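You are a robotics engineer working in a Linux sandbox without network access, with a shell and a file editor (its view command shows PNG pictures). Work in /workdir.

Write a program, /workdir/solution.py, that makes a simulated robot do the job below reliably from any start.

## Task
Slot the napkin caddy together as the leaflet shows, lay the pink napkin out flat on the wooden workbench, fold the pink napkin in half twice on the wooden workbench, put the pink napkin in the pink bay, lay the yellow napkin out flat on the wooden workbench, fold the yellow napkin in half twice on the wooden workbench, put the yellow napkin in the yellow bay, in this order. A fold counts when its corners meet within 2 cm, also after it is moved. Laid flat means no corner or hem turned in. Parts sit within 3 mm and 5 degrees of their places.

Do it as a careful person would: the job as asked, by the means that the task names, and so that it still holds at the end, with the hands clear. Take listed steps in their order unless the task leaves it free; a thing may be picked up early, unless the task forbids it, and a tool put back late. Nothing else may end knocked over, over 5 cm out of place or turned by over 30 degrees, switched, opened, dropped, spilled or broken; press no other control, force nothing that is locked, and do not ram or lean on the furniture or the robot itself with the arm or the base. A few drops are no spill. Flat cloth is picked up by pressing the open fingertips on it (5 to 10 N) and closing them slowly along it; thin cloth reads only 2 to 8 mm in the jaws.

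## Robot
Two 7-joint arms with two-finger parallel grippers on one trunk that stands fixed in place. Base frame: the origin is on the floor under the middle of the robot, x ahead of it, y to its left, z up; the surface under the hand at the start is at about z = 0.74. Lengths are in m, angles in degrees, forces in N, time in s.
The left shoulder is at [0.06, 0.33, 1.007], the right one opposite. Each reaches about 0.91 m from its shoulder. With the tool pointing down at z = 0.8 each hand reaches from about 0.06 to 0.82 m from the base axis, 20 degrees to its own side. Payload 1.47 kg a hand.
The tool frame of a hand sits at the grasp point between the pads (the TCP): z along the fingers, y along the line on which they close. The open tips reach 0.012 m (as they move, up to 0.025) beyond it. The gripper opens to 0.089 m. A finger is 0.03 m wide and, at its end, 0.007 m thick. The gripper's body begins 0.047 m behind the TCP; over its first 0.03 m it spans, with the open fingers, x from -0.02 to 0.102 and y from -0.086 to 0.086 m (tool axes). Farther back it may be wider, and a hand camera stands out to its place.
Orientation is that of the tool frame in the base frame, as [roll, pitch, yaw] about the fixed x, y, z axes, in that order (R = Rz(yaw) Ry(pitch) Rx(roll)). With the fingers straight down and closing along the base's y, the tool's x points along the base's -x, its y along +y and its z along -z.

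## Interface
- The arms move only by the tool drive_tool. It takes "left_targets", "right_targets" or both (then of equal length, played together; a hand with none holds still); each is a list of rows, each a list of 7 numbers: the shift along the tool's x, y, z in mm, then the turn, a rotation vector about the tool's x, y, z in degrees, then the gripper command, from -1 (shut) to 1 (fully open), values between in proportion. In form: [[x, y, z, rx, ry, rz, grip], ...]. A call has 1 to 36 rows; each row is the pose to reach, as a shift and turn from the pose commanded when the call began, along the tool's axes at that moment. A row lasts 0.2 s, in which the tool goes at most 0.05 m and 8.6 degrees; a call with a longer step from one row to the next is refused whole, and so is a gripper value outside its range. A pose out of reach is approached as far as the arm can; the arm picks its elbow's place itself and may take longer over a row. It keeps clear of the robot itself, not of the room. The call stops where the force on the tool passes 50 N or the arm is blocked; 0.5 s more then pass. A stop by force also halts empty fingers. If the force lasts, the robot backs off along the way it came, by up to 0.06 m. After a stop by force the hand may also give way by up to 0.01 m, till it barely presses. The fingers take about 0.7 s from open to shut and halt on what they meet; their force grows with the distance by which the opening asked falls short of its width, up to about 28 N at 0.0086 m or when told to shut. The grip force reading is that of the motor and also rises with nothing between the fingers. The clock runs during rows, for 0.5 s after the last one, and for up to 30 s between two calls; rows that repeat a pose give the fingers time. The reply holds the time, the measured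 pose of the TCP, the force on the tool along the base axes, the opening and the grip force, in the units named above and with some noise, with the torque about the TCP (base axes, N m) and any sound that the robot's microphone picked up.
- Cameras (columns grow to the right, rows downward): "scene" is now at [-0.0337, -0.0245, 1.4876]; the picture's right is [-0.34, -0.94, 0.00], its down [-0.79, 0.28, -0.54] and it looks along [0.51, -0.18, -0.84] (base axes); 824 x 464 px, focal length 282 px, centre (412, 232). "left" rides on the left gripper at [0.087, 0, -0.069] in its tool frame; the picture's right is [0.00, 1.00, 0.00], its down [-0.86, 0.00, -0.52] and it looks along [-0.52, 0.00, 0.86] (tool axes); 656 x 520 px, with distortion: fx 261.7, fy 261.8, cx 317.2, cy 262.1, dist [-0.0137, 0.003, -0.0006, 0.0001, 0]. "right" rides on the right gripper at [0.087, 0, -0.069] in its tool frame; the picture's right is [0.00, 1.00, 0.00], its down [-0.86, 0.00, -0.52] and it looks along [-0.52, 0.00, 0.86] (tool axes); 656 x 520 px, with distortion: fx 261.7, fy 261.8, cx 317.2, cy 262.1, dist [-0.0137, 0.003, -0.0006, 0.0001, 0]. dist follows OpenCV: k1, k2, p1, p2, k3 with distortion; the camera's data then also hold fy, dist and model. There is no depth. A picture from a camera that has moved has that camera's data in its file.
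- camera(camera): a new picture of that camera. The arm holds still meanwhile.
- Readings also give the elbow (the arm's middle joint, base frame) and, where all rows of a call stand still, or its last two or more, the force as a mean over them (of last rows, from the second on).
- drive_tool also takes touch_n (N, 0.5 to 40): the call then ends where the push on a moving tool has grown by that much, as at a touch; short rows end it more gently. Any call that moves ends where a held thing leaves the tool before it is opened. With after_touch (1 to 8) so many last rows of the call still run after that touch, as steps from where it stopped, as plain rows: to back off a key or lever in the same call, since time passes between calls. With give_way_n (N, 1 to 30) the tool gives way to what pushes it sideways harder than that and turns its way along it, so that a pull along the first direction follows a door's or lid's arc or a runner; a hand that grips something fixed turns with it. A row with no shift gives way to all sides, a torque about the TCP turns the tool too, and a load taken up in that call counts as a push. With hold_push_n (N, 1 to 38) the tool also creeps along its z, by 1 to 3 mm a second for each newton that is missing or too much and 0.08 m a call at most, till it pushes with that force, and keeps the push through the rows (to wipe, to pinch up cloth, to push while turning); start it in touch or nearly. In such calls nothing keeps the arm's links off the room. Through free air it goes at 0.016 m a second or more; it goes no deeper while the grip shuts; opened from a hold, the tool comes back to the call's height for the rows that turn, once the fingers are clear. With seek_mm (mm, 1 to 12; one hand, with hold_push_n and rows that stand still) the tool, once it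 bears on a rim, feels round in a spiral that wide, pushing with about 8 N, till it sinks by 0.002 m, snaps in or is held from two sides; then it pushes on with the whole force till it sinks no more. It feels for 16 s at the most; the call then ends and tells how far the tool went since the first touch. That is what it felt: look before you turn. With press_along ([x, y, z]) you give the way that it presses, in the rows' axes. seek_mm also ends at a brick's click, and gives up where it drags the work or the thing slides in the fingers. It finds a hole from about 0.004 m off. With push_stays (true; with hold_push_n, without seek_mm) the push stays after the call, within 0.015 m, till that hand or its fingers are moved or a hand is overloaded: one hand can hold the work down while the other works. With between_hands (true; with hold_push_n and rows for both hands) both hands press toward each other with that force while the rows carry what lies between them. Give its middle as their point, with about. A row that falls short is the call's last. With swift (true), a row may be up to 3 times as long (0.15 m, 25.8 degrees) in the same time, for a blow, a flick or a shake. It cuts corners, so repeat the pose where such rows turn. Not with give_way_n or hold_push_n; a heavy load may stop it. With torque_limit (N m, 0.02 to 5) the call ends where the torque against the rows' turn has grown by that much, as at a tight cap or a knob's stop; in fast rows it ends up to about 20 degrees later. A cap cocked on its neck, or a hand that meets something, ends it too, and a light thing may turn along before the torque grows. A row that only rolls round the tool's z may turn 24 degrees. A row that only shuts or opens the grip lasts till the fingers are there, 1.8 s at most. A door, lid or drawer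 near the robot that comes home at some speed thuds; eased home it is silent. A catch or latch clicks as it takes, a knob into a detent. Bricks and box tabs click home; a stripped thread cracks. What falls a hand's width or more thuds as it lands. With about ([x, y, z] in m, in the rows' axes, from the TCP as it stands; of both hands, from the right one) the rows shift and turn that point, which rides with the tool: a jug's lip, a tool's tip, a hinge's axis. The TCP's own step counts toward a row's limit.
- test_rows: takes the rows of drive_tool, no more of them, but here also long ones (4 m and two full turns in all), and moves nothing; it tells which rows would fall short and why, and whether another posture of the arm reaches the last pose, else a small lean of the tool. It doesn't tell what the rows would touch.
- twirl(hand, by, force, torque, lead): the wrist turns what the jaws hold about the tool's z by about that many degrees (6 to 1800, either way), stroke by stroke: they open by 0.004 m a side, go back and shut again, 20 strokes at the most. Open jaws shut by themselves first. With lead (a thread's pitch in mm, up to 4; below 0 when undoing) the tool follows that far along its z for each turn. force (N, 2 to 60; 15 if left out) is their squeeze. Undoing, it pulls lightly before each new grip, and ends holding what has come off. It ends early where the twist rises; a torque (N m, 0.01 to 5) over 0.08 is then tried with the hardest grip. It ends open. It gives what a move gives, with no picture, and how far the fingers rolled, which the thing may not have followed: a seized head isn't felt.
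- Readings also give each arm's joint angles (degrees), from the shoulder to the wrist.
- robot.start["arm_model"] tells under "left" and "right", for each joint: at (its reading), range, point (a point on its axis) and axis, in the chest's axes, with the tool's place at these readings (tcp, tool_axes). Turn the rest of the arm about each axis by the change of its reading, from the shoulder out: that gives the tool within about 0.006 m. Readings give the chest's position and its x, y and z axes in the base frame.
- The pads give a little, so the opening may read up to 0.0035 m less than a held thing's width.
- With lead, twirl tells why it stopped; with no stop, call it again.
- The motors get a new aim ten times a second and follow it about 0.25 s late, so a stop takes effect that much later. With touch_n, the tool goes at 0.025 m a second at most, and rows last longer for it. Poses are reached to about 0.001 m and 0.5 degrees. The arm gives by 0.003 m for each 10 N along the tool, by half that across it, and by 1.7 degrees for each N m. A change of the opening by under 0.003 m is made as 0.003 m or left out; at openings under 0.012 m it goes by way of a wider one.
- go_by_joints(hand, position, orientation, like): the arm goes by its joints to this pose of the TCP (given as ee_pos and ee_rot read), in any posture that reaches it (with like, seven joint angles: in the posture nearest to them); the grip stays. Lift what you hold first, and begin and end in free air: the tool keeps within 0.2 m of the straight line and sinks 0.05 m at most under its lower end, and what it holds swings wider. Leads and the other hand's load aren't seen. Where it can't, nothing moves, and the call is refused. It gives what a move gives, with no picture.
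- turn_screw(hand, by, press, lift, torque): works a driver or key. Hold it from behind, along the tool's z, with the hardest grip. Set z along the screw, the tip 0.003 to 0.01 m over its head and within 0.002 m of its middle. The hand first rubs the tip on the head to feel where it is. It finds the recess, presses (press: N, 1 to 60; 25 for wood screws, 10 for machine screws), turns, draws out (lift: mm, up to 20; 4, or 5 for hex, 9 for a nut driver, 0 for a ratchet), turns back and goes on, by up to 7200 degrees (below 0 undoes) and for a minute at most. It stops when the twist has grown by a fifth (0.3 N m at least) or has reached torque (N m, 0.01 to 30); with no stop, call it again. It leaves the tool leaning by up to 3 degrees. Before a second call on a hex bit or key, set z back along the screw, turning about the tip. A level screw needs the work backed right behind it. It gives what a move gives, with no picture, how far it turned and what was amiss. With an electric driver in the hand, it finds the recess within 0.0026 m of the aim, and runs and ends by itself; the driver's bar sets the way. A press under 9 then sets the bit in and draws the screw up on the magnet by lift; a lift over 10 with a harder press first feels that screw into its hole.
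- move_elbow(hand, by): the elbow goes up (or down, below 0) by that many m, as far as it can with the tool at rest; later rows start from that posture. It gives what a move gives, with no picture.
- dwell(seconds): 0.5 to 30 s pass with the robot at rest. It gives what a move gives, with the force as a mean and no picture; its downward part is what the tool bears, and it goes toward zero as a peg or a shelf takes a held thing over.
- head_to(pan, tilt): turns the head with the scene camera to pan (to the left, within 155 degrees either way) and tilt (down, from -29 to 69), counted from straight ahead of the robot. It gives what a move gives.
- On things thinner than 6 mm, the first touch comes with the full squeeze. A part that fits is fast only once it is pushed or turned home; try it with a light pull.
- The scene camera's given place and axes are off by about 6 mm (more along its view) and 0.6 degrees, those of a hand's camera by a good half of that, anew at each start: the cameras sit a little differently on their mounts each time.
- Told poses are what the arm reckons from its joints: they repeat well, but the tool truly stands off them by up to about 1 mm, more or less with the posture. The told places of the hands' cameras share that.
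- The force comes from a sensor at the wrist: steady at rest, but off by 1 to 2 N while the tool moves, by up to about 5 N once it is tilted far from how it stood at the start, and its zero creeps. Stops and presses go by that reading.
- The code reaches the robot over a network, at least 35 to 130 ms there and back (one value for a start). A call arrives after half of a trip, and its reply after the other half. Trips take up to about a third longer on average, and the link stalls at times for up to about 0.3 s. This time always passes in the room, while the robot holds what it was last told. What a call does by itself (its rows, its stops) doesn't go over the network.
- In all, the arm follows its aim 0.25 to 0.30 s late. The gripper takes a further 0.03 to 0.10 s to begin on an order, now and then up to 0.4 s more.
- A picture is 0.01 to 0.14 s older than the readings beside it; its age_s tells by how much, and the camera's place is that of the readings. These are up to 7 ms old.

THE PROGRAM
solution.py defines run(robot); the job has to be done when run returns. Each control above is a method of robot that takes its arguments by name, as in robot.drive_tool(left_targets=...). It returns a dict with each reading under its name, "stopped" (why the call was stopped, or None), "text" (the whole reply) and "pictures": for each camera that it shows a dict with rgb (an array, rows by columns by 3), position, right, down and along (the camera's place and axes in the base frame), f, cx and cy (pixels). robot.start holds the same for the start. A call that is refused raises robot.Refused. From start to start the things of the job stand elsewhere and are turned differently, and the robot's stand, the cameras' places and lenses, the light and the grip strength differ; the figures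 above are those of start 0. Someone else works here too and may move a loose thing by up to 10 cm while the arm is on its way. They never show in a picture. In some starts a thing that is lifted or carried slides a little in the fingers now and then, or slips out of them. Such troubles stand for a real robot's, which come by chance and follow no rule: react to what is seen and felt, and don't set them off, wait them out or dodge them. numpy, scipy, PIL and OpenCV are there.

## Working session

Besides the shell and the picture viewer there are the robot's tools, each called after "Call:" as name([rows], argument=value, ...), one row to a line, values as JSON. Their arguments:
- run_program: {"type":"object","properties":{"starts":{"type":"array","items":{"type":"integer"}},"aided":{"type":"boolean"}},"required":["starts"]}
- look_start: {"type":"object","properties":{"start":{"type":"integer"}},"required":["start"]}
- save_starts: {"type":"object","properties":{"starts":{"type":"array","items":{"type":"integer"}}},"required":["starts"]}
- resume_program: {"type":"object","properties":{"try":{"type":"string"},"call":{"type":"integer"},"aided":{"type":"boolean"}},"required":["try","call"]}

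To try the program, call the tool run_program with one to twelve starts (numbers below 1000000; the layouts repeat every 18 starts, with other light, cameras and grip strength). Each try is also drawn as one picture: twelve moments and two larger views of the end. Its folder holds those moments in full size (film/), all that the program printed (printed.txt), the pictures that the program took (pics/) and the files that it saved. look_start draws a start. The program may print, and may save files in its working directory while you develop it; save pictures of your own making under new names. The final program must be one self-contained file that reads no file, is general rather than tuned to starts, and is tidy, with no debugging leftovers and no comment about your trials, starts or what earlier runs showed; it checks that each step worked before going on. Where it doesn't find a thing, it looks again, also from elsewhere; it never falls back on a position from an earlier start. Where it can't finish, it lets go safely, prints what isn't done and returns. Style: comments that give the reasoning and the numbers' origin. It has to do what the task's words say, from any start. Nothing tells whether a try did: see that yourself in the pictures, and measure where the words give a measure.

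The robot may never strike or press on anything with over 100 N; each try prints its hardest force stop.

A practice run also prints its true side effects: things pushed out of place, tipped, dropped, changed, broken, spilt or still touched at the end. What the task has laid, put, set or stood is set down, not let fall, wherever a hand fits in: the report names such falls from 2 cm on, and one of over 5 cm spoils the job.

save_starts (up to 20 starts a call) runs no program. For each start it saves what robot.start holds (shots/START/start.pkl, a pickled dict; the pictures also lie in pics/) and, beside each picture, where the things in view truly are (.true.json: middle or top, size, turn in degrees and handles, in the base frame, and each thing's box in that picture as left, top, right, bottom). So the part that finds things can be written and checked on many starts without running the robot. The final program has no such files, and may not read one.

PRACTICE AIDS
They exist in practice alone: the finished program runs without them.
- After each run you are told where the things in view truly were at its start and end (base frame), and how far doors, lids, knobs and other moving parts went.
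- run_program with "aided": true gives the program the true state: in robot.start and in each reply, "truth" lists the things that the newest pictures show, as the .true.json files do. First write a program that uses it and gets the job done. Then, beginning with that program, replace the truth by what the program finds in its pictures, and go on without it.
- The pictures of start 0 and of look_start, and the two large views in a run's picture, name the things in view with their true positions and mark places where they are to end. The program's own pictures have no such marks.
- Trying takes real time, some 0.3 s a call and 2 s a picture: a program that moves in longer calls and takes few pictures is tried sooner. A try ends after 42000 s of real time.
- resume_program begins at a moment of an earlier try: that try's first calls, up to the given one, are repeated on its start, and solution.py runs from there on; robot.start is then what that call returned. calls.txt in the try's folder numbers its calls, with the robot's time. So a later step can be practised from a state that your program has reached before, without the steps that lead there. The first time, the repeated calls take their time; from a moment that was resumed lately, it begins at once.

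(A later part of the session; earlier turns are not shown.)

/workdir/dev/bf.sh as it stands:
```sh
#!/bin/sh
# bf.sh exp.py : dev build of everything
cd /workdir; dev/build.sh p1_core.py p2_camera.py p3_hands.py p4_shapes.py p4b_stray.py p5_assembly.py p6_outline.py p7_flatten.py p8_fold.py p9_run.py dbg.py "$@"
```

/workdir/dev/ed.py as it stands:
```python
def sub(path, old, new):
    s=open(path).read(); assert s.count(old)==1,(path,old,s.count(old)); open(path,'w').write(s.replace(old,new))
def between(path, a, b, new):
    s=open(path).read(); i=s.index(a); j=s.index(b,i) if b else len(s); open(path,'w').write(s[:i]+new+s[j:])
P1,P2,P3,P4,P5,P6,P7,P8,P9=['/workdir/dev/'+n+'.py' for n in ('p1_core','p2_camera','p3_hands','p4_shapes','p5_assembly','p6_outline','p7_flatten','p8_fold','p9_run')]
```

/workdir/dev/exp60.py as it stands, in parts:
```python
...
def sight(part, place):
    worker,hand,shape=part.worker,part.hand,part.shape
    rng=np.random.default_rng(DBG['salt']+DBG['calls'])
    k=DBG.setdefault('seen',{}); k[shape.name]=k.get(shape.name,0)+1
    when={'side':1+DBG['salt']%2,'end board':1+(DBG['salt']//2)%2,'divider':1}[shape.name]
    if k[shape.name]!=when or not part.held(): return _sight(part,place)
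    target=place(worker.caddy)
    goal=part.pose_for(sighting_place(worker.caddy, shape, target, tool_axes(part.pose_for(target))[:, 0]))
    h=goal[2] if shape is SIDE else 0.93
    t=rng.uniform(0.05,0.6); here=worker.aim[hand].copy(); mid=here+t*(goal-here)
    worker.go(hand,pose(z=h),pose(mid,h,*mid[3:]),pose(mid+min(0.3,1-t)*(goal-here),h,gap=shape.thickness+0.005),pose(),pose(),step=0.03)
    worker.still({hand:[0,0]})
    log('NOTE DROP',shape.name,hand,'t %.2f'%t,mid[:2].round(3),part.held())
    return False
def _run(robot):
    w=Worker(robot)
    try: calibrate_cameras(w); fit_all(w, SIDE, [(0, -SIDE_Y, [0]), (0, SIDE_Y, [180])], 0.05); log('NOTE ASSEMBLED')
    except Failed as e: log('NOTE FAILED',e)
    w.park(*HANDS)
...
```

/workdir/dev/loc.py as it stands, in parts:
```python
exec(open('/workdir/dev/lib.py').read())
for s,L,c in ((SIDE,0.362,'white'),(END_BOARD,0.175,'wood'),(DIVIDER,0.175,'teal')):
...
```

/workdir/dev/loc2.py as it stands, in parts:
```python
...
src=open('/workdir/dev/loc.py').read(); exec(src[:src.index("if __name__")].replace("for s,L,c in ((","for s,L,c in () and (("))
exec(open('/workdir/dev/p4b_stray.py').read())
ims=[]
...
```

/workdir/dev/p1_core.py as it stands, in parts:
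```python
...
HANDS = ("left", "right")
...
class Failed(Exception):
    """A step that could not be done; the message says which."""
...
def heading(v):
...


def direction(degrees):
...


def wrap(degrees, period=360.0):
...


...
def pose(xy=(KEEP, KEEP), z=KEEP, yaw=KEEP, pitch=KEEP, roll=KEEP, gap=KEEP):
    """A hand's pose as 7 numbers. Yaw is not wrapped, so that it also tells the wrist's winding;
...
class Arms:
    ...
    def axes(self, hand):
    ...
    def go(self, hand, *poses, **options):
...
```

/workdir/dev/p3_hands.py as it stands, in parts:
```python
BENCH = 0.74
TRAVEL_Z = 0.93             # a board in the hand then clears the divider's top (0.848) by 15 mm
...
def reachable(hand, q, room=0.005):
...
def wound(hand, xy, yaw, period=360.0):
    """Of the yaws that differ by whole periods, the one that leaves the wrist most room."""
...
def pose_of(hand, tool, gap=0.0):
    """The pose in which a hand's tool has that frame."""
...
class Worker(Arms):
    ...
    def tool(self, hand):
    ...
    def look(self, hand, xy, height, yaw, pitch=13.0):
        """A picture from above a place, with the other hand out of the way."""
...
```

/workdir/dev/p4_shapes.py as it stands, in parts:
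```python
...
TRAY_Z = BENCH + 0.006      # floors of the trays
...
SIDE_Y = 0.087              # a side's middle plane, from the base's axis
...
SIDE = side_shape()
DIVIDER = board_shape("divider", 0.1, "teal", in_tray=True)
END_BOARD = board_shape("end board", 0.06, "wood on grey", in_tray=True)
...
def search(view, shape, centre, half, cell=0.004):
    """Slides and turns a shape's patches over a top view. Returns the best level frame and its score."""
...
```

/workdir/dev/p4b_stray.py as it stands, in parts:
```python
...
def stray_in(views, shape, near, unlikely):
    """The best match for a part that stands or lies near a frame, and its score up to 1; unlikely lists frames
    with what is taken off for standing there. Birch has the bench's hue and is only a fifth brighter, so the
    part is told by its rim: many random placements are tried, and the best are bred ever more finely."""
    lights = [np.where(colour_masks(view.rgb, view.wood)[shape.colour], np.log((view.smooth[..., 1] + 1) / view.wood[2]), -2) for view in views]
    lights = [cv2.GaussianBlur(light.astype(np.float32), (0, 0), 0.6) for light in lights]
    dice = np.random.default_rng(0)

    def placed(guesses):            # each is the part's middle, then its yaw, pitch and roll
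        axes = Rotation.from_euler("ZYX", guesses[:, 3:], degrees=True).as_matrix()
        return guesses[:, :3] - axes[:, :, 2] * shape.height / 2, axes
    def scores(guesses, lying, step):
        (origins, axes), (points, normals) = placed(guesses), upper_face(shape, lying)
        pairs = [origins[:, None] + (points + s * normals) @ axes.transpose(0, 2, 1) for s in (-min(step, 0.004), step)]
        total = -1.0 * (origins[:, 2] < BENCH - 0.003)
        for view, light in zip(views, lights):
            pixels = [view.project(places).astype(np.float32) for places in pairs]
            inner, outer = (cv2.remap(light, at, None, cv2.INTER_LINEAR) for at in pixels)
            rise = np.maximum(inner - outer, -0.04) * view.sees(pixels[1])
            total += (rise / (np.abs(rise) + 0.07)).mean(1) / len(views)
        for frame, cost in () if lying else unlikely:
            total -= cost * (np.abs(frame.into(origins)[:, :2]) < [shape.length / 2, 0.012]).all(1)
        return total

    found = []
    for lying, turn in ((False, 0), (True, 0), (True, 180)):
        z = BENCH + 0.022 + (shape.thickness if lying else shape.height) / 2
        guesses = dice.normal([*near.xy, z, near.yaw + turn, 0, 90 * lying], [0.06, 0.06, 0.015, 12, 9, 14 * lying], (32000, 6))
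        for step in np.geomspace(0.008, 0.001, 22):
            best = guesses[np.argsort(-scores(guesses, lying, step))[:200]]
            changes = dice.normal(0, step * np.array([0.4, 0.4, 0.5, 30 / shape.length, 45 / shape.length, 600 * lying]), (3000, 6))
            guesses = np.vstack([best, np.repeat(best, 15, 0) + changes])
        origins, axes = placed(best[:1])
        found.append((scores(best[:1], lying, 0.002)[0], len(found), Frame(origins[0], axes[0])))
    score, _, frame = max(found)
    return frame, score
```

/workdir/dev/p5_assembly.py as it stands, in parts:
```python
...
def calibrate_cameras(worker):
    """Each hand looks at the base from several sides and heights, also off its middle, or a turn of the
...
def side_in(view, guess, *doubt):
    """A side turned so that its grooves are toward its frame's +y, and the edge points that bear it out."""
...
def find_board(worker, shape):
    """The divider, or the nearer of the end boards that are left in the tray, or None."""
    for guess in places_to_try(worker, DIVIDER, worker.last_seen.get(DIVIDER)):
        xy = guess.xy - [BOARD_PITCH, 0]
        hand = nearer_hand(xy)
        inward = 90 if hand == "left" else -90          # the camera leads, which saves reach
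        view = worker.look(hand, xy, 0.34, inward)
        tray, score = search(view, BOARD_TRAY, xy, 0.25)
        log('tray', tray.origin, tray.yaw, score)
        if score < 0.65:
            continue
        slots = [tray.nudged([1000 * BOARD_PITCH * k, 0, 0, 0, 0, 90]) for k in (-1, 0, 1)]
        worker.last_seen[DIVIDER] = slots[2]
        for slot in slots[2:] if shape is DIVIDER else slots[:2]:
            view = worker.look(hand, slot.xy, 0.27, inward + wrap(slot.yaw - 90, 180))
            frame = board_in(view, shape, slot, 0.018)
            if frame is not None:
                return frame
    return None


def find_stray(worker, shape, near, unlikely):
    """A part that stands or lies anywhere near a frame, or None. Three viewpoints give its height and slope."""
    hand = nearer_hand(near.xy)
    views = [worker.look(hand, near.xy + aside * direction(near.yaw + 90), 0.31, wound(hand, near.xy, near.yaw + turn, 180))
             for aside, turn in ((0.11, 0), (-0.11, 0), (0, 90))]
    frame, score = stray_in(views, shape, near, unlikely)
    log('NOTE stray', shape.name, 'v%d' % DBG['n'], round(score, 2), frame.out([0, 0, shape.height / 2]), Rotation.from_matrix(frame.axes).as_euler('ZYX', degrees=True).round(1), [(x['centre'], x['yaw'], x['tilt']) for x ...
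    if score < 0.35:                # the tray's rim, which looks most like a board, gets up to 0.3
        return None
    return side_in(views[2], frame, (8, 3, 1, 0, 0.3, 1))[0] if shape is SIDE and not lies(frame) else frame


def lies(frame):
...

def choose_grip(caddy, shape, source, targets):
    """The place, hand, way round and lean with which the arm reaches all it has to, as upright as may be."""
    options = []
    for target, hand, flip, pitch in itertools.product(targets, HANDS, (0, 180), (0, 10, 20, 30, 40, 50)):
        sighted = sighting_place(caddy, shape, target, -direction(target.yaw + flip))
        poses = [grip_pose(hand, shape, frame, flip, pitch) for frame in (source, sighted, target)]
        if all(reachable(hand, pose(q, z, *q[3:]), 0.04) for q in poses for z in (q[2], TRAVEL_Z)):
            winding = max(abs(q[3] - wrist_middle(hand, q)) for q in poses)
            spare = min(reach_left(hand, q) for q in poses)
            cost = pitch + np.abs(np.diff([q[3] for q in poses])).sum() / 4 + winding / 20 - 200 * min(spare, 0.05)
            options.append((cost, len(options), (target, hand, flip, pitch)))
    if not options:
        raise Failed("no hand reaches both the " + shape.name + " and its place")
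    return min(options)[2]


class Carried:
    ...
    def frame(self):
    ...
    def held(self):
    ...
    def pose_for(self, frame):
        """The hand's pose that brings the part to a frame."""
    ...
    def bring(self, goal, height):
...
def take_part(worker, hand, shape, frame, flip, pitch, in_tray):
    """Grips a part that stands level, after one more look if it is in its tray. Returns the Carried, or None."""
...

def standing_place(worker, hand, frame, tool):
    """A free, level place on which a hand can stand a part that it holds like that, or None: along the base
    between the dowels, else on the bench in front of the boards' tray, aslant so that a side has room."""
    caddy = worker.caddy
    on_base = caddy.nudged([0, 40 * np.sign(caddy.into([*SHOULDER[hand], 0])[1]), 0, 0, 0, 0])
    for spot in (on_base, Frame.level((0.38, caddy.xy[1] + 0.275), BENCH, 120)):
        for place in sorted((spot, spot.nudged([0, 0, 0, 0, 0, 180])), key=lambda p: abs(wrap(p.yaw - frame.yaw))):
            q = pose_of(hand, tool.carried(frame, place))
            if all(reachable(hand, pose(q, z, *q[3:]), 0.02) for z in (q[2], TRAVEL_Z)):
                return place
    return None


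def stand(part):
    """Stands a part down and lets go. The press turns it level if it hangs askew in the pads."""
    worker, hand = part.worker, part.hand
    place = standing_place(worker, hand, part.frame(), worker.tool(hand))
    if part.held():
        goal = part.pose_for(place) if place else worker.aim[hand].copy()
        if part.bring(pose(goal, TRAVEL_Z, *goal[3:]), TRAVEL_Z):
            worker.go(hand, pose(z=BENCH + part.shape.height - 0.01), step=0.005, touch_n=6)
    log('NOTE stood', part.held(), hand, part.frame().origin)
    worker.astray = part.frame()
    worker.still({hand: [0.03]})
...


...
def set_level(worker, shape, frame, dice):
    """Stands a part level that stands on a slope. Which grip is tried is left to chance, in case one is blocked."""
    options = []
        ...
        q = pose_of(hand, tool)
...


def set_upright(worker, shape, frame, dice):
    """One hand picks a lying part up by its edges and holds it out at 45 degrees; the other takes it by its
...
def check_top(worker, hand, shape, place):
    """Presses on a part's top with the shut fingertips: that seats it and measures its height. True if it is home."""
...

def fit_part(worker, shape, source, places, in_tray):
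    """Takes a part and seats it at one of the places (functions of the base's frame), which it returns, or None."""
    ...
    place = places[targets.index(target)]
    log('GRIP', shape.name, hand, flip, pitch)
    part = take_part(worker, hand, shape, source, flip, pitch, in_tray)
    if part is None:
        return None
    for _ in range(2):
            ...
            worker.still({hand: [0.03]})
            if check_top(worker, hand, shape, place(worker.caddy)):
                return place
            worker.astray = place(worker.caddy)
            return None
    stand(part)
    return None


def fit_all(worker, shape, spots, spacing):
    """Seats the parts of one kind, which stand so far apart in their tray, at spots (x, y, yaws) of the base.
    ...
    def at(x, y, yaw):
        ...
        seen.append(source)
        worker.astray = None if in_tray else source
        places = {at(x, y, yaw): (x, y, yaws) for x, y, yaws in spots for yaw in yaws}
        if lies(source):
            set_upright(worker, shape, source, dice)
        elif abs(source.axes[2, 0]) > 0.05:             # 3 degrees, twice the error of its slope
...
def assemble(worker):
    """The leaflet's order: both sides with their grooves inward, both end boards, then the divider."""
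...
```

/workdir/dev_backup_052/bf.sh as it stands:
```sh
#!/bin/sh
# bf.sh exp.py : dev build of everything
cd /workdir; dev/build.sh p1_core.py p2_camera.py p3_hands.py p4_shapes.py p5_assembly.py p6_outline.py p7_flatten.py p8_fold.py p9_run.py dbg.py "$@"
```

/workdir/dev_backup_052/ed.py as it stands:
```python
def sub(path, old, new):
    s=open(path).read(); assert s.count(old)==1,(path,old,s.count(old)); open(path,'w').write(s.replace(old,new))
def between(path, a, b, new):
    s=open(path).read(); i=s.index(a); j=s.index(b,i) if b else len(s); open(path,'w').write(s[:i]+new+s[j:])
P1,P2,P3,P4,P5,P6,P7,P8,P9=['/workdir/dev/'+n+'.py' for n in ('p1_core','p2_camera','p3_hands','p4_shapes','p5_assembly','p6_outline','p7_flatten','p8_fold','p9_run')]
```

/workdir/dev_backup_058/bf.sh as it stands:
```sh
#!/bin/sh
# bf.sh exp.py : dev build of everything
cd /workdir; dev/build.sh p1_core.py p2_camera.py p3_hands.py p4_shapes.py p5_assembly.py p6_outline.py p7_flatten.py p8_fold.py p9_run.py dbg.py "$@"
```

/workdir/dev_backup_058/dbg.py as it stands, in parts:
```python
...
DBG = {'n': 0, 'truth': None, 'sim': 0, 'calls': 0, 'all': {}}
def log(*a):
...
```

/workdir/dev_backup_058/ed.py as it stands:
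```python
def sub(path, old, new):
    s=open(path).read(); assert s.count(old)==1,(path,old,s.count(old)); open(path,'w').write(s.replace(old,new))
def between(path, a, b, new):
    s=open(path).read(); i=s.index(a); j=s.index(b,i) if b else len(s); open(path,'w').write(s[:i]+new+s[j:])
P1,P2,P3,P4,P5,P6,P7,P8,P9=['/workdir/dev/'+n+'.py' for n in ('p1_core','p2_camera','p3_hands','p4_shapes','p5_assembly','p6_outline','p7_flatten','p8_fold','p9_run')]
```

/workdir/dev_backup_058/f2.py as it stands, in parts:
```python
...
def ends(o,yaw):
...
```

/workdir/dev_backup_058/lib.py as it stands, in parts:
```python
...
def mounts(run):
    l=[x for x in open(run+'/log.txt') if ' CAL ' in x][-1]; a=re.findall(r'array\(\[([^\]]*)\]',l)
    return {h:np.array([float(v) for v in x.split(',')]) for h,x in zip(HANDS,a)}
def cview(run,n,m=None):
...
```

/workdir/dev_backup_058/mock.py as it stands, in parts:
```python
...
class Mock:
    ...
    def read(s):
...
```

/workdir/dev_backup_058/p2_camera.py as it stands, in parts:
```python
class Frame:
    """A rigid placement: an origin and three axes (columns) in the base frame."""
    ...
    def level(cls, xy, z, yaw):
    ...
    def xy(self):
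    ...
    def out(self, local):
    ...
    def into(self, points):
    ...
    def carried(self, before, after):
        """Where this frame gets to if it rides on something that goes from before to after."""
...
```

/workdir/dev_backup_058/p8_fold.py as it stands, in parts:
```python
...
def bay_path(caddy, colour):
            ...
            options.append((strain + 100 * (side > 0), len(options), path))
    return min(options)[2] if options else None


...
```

```bash
cd /workdir; python3 - <<'EOF'
exec(open('/workdir/dev/ed.py').read())
PB='/workdir/dev/p4b_stray.py'
sub(PB,'''        for frame, cost in () if lying else unlikely:
            total -= cost * (np.abs(frame.into(origins)[:, :2]) < [shape.length / 2, 0.012]).all(1)''','''        for frame, cost in unlikely:
            total -= cost * (np.abs(frame.into(guesses[:, :3])[:, :2]) < [shape.length / 2, 0.009]).all(1)''')
sub(PB,'''            guesses = np.vstack([best, np.repeat(best, 15, 0) + changes])
''','''            # The long edges match all along, so a third of the guesses jump that way to find the ends.
            changes[::3, :3] = dice.normal(0, 0.015, (1000, 1)) * np.repeat(placed(best)[1][:, :, 0], 5, 0)
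            guesses = np.vstack([best, np.repeat(best, 15, 0) + changes])
''')
sub(PB,'for standing there','for being there')
between(P5,'def standing_place','def stand(part','''def standing_pose(worker, hand, frame, tool):
    """The pose in which a hand that holds a part like that stands it on the bench, or None. The place
    in front of the boards' tray is in both hands' reach, and has room for a side if that stands aslant."""
    for yaw in sorted((120, -60), key=lambda yaw: abs(wrap(yaw - frame.yaw))):
        q = pose_of(hand, tool.carried(frame, Frame.level((0.38, worker.caddy.xy[1] + 0.275), BENCH, yaw)))
        if all(reachable(hand, pose(q, z, *q[3:]), 0.02) for z in (q[2], TRAVEL_Z)):
            return q
    return None


''')
sub(P5,'''    place = standing_place(worker, hand, part.frame(), worker.tool(hand))
    if part.held():
        goal = part.pose_for(place) if place else worker.aim[hand].copy()
        if part.bring(pose(goal, TRAVEL_Z, *goal[3:]), TRAVEL_Z):
            worker.go(hand, pose(z=BENCH + part.shape.height - 0.01), step=0.005, touch_n=6)
''','''    goal = standing_pose(worker, hand, part.frame(), worker.tool(hand))
    goal = worker.at(hand) if goal is None else goal
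    if part.held() and part.bring(pose(goal, TRAVEL_Z, *goal[3:]), TRAVEL_Z):
        worker.go(hand, pose(z=BENCH + part.shape.height - 0.005), step=0.005, touch_n=6)
''')
sub(P5,'standing_place(worker, hand, frame, tool):\n            options','standing_pose(worker, hand, frame, tool) is not None:\n            options')
sub(P5,'''    """Stands a part level that stands on a slope. Which''','''    """Moves a part that stands on a slope, or out of the reach of a single grip, to the bench. Which''')
sub(P5,'''out of the reach of a single grip, to the bench. Which grip is tried is left to chance, in case one is blocked."""''','''that no one grip can take to its seat, to the bench.
    Which grip is tried is left to chance, in case one is blocked."""''')
sub(P5,'''    if not options:
        raise Failed("no hand reaches both the " + shape.name + " and its place")
    return min(options)[2]''','''    return min(options)[2] if options else None''')
sub(P5,'''def choose_grip(caddy, shape, source, targets):
    """The place, hand, way round and lean with which the arm reaches all it has to, as upright as may be."""
    options = []
    for target, hand, flip, pitch in itertools.product(targets, HANDS, (0, 180), (0, 10, 20, 30, 40, 50)):
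''','''def choose_grip(caddy, shape, source, places):
    """The place (a function of the base's frame), hand, way round and lean with which
    the arm reaches all it has to, as upright as may be. None if there is no such grip."""
    options = []
    for place, hand, flip, pitch in itertools.product(places, HANDS, (0, 180), (0, 10, 20, 30, 40, 50)):
        target = place(caddy)
''')
sub(P5,'(target, hand, flip, pitch)))','(place, hand, flip, pitch)))')
between(P5,'def fit_part(','''    log('GRIP''','''def fit_part(worker, shape, source, in_tray, place, hand, flip, pitch):
    """Takes a part and seats it at a place. Returns whether it is home."""
''')
sub(P5,'''    part = take_part(worker, hand, shape, source, flip, pitch, in_tray)
    if part is None:
        return None''','''    part = take_part(worker, hand, shape, source, flip, pitch, in_tray)
    if part is None:
        return False''')
sub(P5,'''            if check_top(worker, hand, shape, place(worker.caddy)):
                return place
            worker.astray = place(worker.caddy)
            return None
    stand(part)
    return None''','''            worker.astray = place(worker.caddy)
            return check_top(worker, hand, shape, worker.astray)
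    stand(part)
    return False''')
between(P5,'''        if lies(source):
            set_upright''','''            worker.astray = None
            if not spots''','''        grip = choose_grip(worker.caddy, shape, source, places)
        if lies(source):
            set_upright(worker, shape, source, dice)
        elif grip is None or abs(source.axes[2, 0]) > 0.06:         # 3.5 degrees: more than a slope is misread by
            set_level(worker, shape, source, dice)
        elif fit_part(worker, shape, source, bool(in_tray), *grip):
            spots.remove(places[grip[0]])
            seated.append(grip[0])
''')
EOF
cat > dev/loc3.py <<'EOF'
exec(open('/workdir/dev/lib.py').read())
for r in sorted(glob.glob(sys.argv[1])):
    last=None
    for l in open(r+'/log.txt'):
        if 'NOTE stood' in l: near=[float(v) for v in re.search(r'\[([^\]]*)\]\s*$',l).group(1).split()]; last=None
        if 'NOTE stray' in l and last is None:
            last=1; name=re.search(r'stray (.*) v\d',l).group(1); n=int(re.search(r' v(\d+)',l).group(1)); T=eval(l[l.index('[(['):])
            shape={'side':SIDE,'divider':DIVIDER,'end board':END_BOARD}[name]
            pre=[t for k in range(n-5,n-2) for t in cview(r,k)['truth'] or [] if t['name']=='caddy '+name and k==n-4]
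            k=min(range(len(T)),key=lambda i:np.linalg.norm(np.array(T[i][0][:2])-near[:2])+any(np.allclose(T[i][0],p['centre'],atol=0.003) for p in pre))
            views=[cview(r,m)['view'] for m in range(n-2,n+1)]; yaw=heading(views[0].frame.axes[:,0])+90
            unl=[(Frame.level(x[0][:2],TRAY_Z,x[1]+90*(shape is SIDE)),1 if x[0][2]>0.763 else 0.35) for i,x in enumerate(T) if i!=k]
            f,s=stray_in(views,shape,Frame.level(near[:2],0.75,yaw),unl); c=f.out([0,0,shape.height/2])
            print(r[-11:],n,name,'s %.2f'%s,'err',((T[k][0]-c)@f.axes*1000).round(),Rotation.from_matrix(f.axes).as_euler('ZYX',degrees=True).round(1),T[k][1:],flush=True)
EOF
python3 dev/loc3.py 'runs/060*' > /tmp/a.txt & python3 dev/loc3.py 'runs/061*'; wait; cat /tmp/a.txt
```

```text
/061_start0 22 side s 0.54 err [-3. -1. -0.] [ 0.3  2.  -0. ] (91.0, 0)
061_start13 22 side s 0.71 err [ 3. -1.  0.] [-2.4 -1.4  0. ] (-93.0, 0)
/061_start2 19 side s 0.70 err [-18.   1.  -1.] [-4.3 -0.  90.1] (120.0, 90)
/061_start2 24 side s 0.64 err [-4.  1.  1.] [0.2 1.7 0. ] (90.0, 0)
/061_start4 19 side s 0.70 err [-9.  4.  0.] [176.5   0.9  90.6] (57.0, 90)
/061_start4 24 side s 0.62 err [-15.   1.   2.] [-59.9   0.2   0. ] (30.0, 0)
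/061_start8 19 side s 0.72 err [-4.  1. -1.] [11.6  1.4  0. ] (-78.0, 0)
/061_start9 19 side s 0.73 err [15. -0. -1.] [ 0.5 -0.  87.4] (-90.0, 90)
/061_start9 24 side s 0.70 err [3. 1. 0.] [-60.1  -1.4   0. ] (30.0, 0)
/060_start0 22 side s 0.68 err [15.  3. -1.] [-177.6    0.2   86.6] (92.0, 116)
/060_start2 19 side s 0.73 err [1. 0. 1.] [178.1  -0.2 111.6] (88.0, 67)
/060_start2 51 end board s 0.76 err [ 1.  3. -0.] [90.8 16.6 85. ] (-90.0, 90)
/060_start2 56 end board s 0.94 err [-0.  1.  0.] [-0.1 -0.2  0. ] (180.0, 0)
/060_start2 69 divider s 0.80 err [-1.  2.  1.] [-91.1  -0.3  91.1] (-91.0, 90)
/060_start2 74 divider s 0.93 err [-1.  1.  0.] [-0.   0.3  0. ] (0.0, 0)
/060_start4 19 side s 0.70 err [ 1. -0. -1.] [176.3   0.2  91. ] (-97.0, 90)
/060_start6 22 side s 0.70 err [-2.  1. -1.] [2.  1.7 0. ] (92.0, 0)
/060_start6 36 end board s 0.88 err [-2. -1. -3.] [-96.6   8.3  90.1] (-97.0, 87)
/060_start6 45 end board s 0.64 err [ 2. -1. -0.] [90.7 -2.9  0. ] (90.0, 0)
/060_start6 53 divider s 0.96 err [ 1.  3. -2.] [-77.9  -0.9  90.1] (-78.0, 90)
/060_start6 58 divider s 0.94 err [ 1. -2.  1.] [90.   0.1  0. ] (90.0, 0)
/060_start8 19 side s 0.67 err [-1. -2. -1.] [ 11.7   0.2 116. ] (-78.0, 68)
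/060_start9 19 side s 0.79 err [-3.  0. -1.] [-13.5   1.7  91.1] (76.0, 107)
```

```bash
cd /workdir; python3 - <<'EOF'
exec(open('/workdir/dev/ed.py').read())
between(P5,'''    views = [worker.look(hand, near.xy + aside''','''    frame, score = stray_in''','''    yaw = wound(hand, near.xy, near.yaw + 90, 180)
    views = [worker.look(hand, near.xy + k * (0.1 * direction(yaw) + 0.05 * direction(yaw + 90)), 0.32, yaw, 13 + 17 * k) for k in (1, 0, -1)]
''')
sub(P5,'side_in(views[2], frame','side_in(views[1], frame')
sub('/workdir/dev/exp60.py',"try: calibrate_cameras(w); fit_all(w, SIDE, [(0, -SIDE_Y, [0]), (0, SIDE_Y, [180])], 0.05); log","try: assemble(w); log")
sub('/workdir/dev/exp60.py',"rng.uniform(0.05,0.6)","rng.uniform(0.0,0.9)")
sub('/workdir/dev/exp60.py',"=450","=800")
sub('/workdir/dev/exp60.py',"'divider':1}","'divider':(DBG['salt']//4)%2}")
EOF
dev/bf.sh exp60.py; cp -r dev dev_backup_062 2>/dev/null
```

```text
(no output)
```

Call:
run_program(starts=[1,3,5,7,9,14], aided=true)

```text
start 1: the program ran to its end; ended at 482 s after 268 calls; force stops 0; side effects: none; picture: runs/062_start1/film.png
truly, at the start (base frame, m): caddy side middle [0.487, -0.492, 0.762], turned -94.0 degrees; caddy side middle [0.49, -0.442, 0.762], turned 86.0 degrees; caddy end board middle [0.581, -0.057, 0.776], turned -91.0 degrees; caddy end board middle [0.641, -0.058, 0.776], turned -91.0 degrees; caddy divider middle [0.701, -0.06, 0.796], turned -91.0 degrees; pink napkin middle [0.404, 0.218, 0.755], its own corners [[0.386, 0.216, 0.741], [0.377, 0.146, 0.746], [0.484, 0.205, 0.741], [0.42, 0.342, 0.741]], 36% lying open; wooden workbench top [0.648, -0.36, 0.74], turned -90.0 degrees; pink bay top [0.389, -0.29, 0.748], turned -90.0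 degrees; yellow napkin middle [0.616, 0.237, 0.751], its own corners [[0.705, 0.324, 0.758], [0.649, 0.292, 0.741], [0.525, 0.172, 0.741], [0.525, 0.289, 0.741]], 35% lying open; yellow bay top [0.556, -0.29, 0.748], turned -90.0 degrees; napkin caddy middle [0.473, -0.29, 0.756], turned -90.0 degrees; board tray middle [0.641, -0.058, 0.751], turned -91.0 degrees; narrow tray middle [0.488, -0.467, 0.747], turned -94.0 degrees
truly, at the end (base frame, m): caddy side middle [0.473, -0.378, 0.764], turned -90.0 degrees; caddy side middle [0.484, -0.351, 0.764], turned 87.0 degrees; caddy end board middle [0.581, -0.057, 0.776], turned -91.0 degrees; caddy end board middle [0.641, -0.058, 0.776], turned -91.0 degrees; caddy divider middle [0.701, -0.06, 0.796], turned -91.0 degrees; pink napkin middle [0.404, 0.218, 0.755], its own corners [[0.386, 0.216, 0.741], [0.377, 0.146, 0.746], [0.484, 0.205, 0.741], [0.42, 0.342, 0.741]], 36% lying open; wooden workbench top [0.648, -0.36, 0.74], turned -90.0 degrees; pink bay top [0.39, -0.291, 0.748], turned -90.0 degrees; yellow napkin middle [0.616, 0.237, 0.751], its own corners [[0.705, 0.324, 0.758], [0.649, 0.292, 0.741], [0.525, 0.172, 0.741], [0.525, 0.289, 0.741]], 35% lying open; yellow bay top [0.557, -0.291, 0.748], turned -90.0 degrees; narrow tray middle [0.488, -0.466, 0.747], turned -94.0 degrees; napkin caddy middle [0.473, -0.291, 0.756], turned -90.0 degrees

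start 3: the program ran to its end; ended at 832 s after 474 calls; force stops 0; side effects: none; picture: runs/062_start3/film.png
truly, at the start (base frame, m): caddy side middle [0.553, -0.348, 0.762], turned -88.0 degrees; caddy side middle [0.551, -0.298, 0.762], turned 92.0 degrees; caddy end board middle [0.615, 0.111, 0.776], turned -90.0 degrees; caddy end board middle [0.675, 0.111, 0.776], turned -90.0 degrees; caddy divider middle [0.735, 0.111, 0.796], turned -90.0 degrees; pink napkin middle [0.47, 0.436, 0.76], its own corners [[0.451, 0.489, 0.741], [0.429, 0.393, 0.74], [0.532, 0.409, 0.741], [0.48, 0.537, 0.741]], 24% lying open; wooden workbench top [0.698, -0.21, 0.74], turned -90.0 degrees; pink bay top [0.439, -0.14, 0.748], turned -90.0 degrees; yellow napkin middle [0.668, 0.355, 0.759], its own corners [[0.716, 0.447, 0.756], [0.672, 0.395, 0.741], [0.582, 0.295, 0.741], [0.718, 0.369, 0.773]], 21% lying open; yellow bay top [0.606, -0.14, 0.748], turned -90.0 degrees; napkin caddy middle [0.523, -0.14, 0.756], turned -90.0 degrees; board tray middle [0.675, 0.111, 0.751], turned -90.0 degrees
truly, at the end (base frame, m): caddy side middle [0.523, -0.227, 0.764], turned -90.0 degrees; caddy side middle [0.523, -0.053, 0.764], turned 90.0 degrees; caddy end board middle [0.356, -0.141, 0.778], turned -90.0 degrees; caddy end board middle [0.69, -0.139, 0.778], turned -90.0 degrees; caddy divider middle [0.523, -0.141, 0.798], turned -90.0 degrees; pink napkin middle [0.47, 0.436, 0.76], its own corners [[0.451, 0.489, 0.741], [0.429, 0.393, 0.74], [0.532, 0.409, 0.741], [0.48, 0.537, 0.741]], 24% lying open; wooden workbench top [0.698, -0.21, 0.74], turned -90.0 degrees; pink bay top [0.439, -0.14, 0.748], turned -90.0 degrees;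 yellow napkin middle [0.668, 0.355, 0.759], its own corners [[0.716, 0.447, 0.756], [0.672, 0.395, 0.741], [0.582, 0.295, 0.741], [0.718, 0.369, 0.773]], 21% lying open; yellow bay top [0.606, -0.14, 0.748], turned -90.0 degrees; narrow tray middle [0.552, -0.324, 0.747], turned -88.0 degrees

start 5: the program ran to its end; ended at 804 s after 382 calls; force stops 1, the hardest at 50 N; side effects: none; picture: runs/062_start5/film.png
truly, at the start (base frame, m): caddy side middle [0.486, -0.5, 0.762], turned -88.0 degrees; caddy side middle [0.485, -0.45, 0.762], turned 92.0 degrees; caddy end board middle [0.557, -0.025, 0.776], turned -93.0 degrees; caddy end board middle [0.617, -0.027, 0.776], turned -93.0 degrees; caddy divider middle [0.677, -0.03, 0.796], turned -93.0 degrees; pink napkin middle [0.395, 0.307, 0.758], its own corners [[0.366, 0.32, 0.741], [0.319, 0.258, 0.742], [0.416, 0.245, 0.741], [0.452, 0.415, 0.741]], 30% lying open; wooden workbench top [0.648, -0.36, 0.74], turned -90.0 degrees; pink bay top [0.389, -0.29, 0.748], turned -90.0 degrees; yellow napkin middle [0.672, 0.199, 0.758], its own corners [[0.726, 0.293, 0.757], [0.684, 0.239, 0.74], [0.576, 0.145, 0.741], [0.718, 0.195, 0.762]], 23% lying open; yellow bay top [0.556, -0.29, 0.748], turned -90.0 degrees; napkin caddy middle [0.473, -0.29, 0.756], turned -90.0 degrees; board tray middle [0.617, -0.027, 0.751], turned -93.0 degrees; narrow tray middle [0.486, -0.475, 0.747], turned -88.0 degrees
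truly, at the end (base frame, m): caddy side middle [0.487, -0.416, 0.753], turned -88.0 degrees; caddy side middle [0.489, -0.452, 0.762], turned 92.0 degrees; caddy end board middle [0.557, -0.025, 0.776], turned -93.0 degrees; caddy end board middle [0.617, -0.027, 0.776], turned -93.0 degrees; caddy divider middle [0.677, -0.03, 0.796], turned -93.0 degrees; pink napkin middle [0.395, 0.307, 0.758], its own corners [[0.366, 0.32, 0.741], [0.319, 0.258, 0.742], [0.416, 0.245, 0.741], [0.452, 0.415, 0.741]], 30% lying open; wooden workbench top [0.648, -0.36, 0.74], turned -90.0 degrees; pink bay top [0.389, -0.29, 0.748], turned -90.0 degrees; yellow napkin middle [0.672, 0.199, 0.758], its own corners [[0.726, 0.293, 0.757], [0.684, 0.239, 0.74], [0.576, 0.145, 0.741], [0.718, 0.195, 0.762]], 23% lying open; yellow bay top [0.556, -0.29, 0.748], turned -90.0 degrees; narrow tray middle [0.486, -0.477, 0.747], turned -88.0 degrees; napkin caddy middle [0.473, -0.29, 0.756], turned -90.0 degrees

start 7: the program ran to its end; ended at 622 s after 352 calls; force stops 0; side effects: none; picture: runs/062_start7/film.png
truly, at the start (base frame, m): caddy side middle [0.512, -0.466, 0.762], turned -80.0 degrees; caddy side middle [0.504, -0.417, 0.762], turned 100.0 degrees; caddy end board middle [0.614, 0.0, 0.776], turned -82.0 degrees; caddy end board middle [0.673, 0.009, 0.776], turned -82.0 degrees; caddy divider middle [0.733, 0.018, 0.796], turned -82.0 degrees; pink napkin middle [0.356, 0.361, 0.758], its own corners [[0.328, 0.359, 0.741], [0.326, 0.279, 0.742], [0.413, 0.398, 0.74], [0.335, 0.44, 0.741]], 26% lying open; wooden workbench top [0.648, -0.31, 0.74], turned -90.0 degrees; pink bay top [0.389, -0.24, 0.748], turned -90.0 degrees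; yellow napkin middle [0.626, 0.293, 0.754], its own corners [[0.63, 0.404, 0.741], [0.603, 0.331, 0.741], [0.621, 0.192, 0.741], [0.606, 0.198, 0.757]], 28% lying open; yellow bay top [0.556, -0.24, 0.748], turned -90.0 degrees; napkin caddy middle [0.473, -0.24, 0.756], turned -90.0 degrees
truly, at the end (base frame, m): caddy side middle [0.474, -0.153, 0.764], turned 90.0 degrees; caddy side middle [0.474, -0.327, 0.764], turned -90.0 degrees; caddy end board middle [0.307, -0.24, 0.778], turned 90.0 degrees; caddy end board middle [0.641, -0.241, 0.778], turned -90.0 degrees; caddy divider middle [0.474, -0.24, 0.798], turned -90.0 degrees; pink napkin middle [0.356, 0.361, 0.758], its own corners [[0.328, 0.359, 0.741], [0.326, 0.279, 0.742], [0.413, 0.398, 0.74], [0.335, 0.44, 0.741]], 26% lying open; wooden workbench top [0.648, -0.31, 0.74], turned -90.0 degrees; pink bay top [0.39, -0.241, 0.748], turned -90.0 degrees; yellow napkin middle [0.626, 0.293, 0.754], its own corners [[0.63, 0.404, 0.741], [0.603, 0.331, 0.741], [0.621, 0.192, 0.741], [0.606, 0.198, 0.757]], 28% lying open; yellow bay top [0.557, -0.24, 0.748], turned -90.0 degrees; narrow tray middle [0.507, -0.44, 0.747], turned -81.0 degrees

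start 9: the program ran to its end; ended at 670 s after 363 calls; force stops 0; side effects: none; picture: runs/062_start9/film.png
truly, at the start (base frame, m): caddy side middle [0.468, -0.451, 0.762], turned -93.0 degrees; caddy side middle [0.471, -0.401, 0.762], turned 87.0 degrees; caddy end board middle [0.564, -0.002, 0.776], turned -86.0 degrees; caddy end board middle [0.623, 0.002, 0.776], turned -86.0 degrees; caddy divider middle [0.683, 0.005, 0.796], turned -86.0 degrees; pink napkin middle [0.346, 0.275, 0.758], its own corners [[0.335, 0.306, 0.741], [0.301, 0.245, 0.743], [0.395, 0.231, 0.741], [0.406, 0.343, 0.741]], 25% lying open; wooden workbench top [0.598, -0.31, 0.74], turned -90.0 degrees; pink bay top [0.471, -0.232, 0.748], turned -88.0 degrees; yellow napkin middle [0.566, 0.237, 0.751], its own corners [[0.641, 0.334, 0.742], [0.584, 0.298, 0.741], [0.451, 0.143, 0.741], [0.645, 0.198, 0.742]], 34% lying open; yellow bay top [0.637, -0.224, 0.748], turned -88.0 degrees; napkin caddy middle [0.554, -0.228, 0.756], turned -88.0 degrees; board tray middle [0.623, 0.002, 0.751], turned -86.0 degrees; narrow tray middle [0.469, -0.426, 0.747], turned -93.0 degrees; leaflet middle [0.865, -0.081, 0.873], turned -92.0 degrees
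truly, at the end (base frame, m): caddy side middle [0.56, -0.317, 0.764], turned -87.0 degrees; caddy side middle [0.551, -0.143, 0.764], turned 93.0 degrees; caddy end board middle [0.389, -0.24, 0.778], turned -87.0 degrees; caddy end board middle [0.722, -0.22, 0.778], turned -87.0 degrees; caddy divider middle [0.555, -0.229, 0.798], turned 93.0 degrees; pink napkin middle [0.346, 0.275, 0.758], its own corners [[0.335, 0.306, 0.741], [0.301, 0.245, 0.743], [0.395, 0.231, 0.741], [0.406, 0.343, 0.741]], 25% lying open; pink bay top [0.472, -0.234, 0.748], turned -87.0 degrees; yellow napkin middle [0.566, 0.237, 0.751], its own corners [[0.641, 0.334, 0.742], [0.584, 0.298, 0.741], [0.451, 0.143, 0.741], [0.645, 0.198, 0.742]], 34% lying open; narrow tray middle [0.469, -0.426, 0.747], turned -93.0 degrees

start 14: the program ran to its end; ended at 571 s after 360 calls; force stops 0; side effects: none; picture: runs/062_start14/film.png
truly, at the start (base frame, m): caddy side middle [0.517, -0.445, 0.762], turned -89.0 degrees; caddy side middle [0.517, -0.395, 0.762], turned 91.0 degrees; caddy end board middle [0.648, 0.022, 0.776], turned -103.0 degrees; caddy end board middle [0.706, 0.008, 0.776], turned -103.0 degrees; caddy divider middle [0.765, -0.005, 0.796], turned -103.0 degrees; pink napkin middle [0.451, 0.324, 0.758], its own corners [[0.44, 0.317, 0.744], [0.382, 0.256, 0.751], [0.488, 0.257, 0.741], [0.531, 0.432, 0.741]], 36% lying open; wooden workbench top [0.698, -0.31, 0.74], turned -90.0 degrees; pink bay top [0.439, -0.24, 0.748], turned -90.0 degrees; yellow napkin middle [0.725, 0.288, 0.755], its own corners [[0.774, 0.382, 0.755], [0.74, 0.326, 0.741], [0.639, 0.191, 0.741], [0.768, 0.342, 0.785]], 25% lying open; yellow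 bay top [0.606, -0.24, 0.748], turned -90.0 degrees; napkin caddy middle [0.523, -0.24, 0.756], turned -90.0 degrees; narrow tray middle [0.517, -0.42, 0.747], turned -89.0 degrees; board tray middle [0.706, 0.008, 0.751], turned -103.0 degrees
truly, at the end (base frame, m): caddy side middle [0.524, -0.327, 0.764], turned -90.0 degrees; caddy side middle [0.525, -0.153, 0.764], turned 90.0 degrees; caddy end board middle [0.357, -0.241, 0.778], turned -90.0 degrees; caddy end board middle [0.691, -0.24, 0.778], turned -90.0 degrees; caddy divider middle [0.524, -0.239, 0.798], turned -90.0 degrees; pink napkin middle [0.451, 0.324, 0.758], its own corners [[0.44, 0.317, 0.744], [0.382, 0.256, 0.751], [0.488, 0.257, 0.741], [0.531, 0.432, 0.741]], 36% lying open; wooden workbench top [0.698, -0.31, 0.74], turned -90.0 degrees; pink bay top [0.441, -0.24, 0.748], turned -90.0 degrees; yellow napkin middle [0.725, 0.288, 0.755], its own corners [[0.774, 0.382, 0.755], [0.74, 0.326, 0.741], [0.639, 0.191, 0.741], [0.768, 0.342, 0.785]], 25% lying open; narrow tray middle [0.517, -0.421, 0.747], turned -89.0 degrees
```

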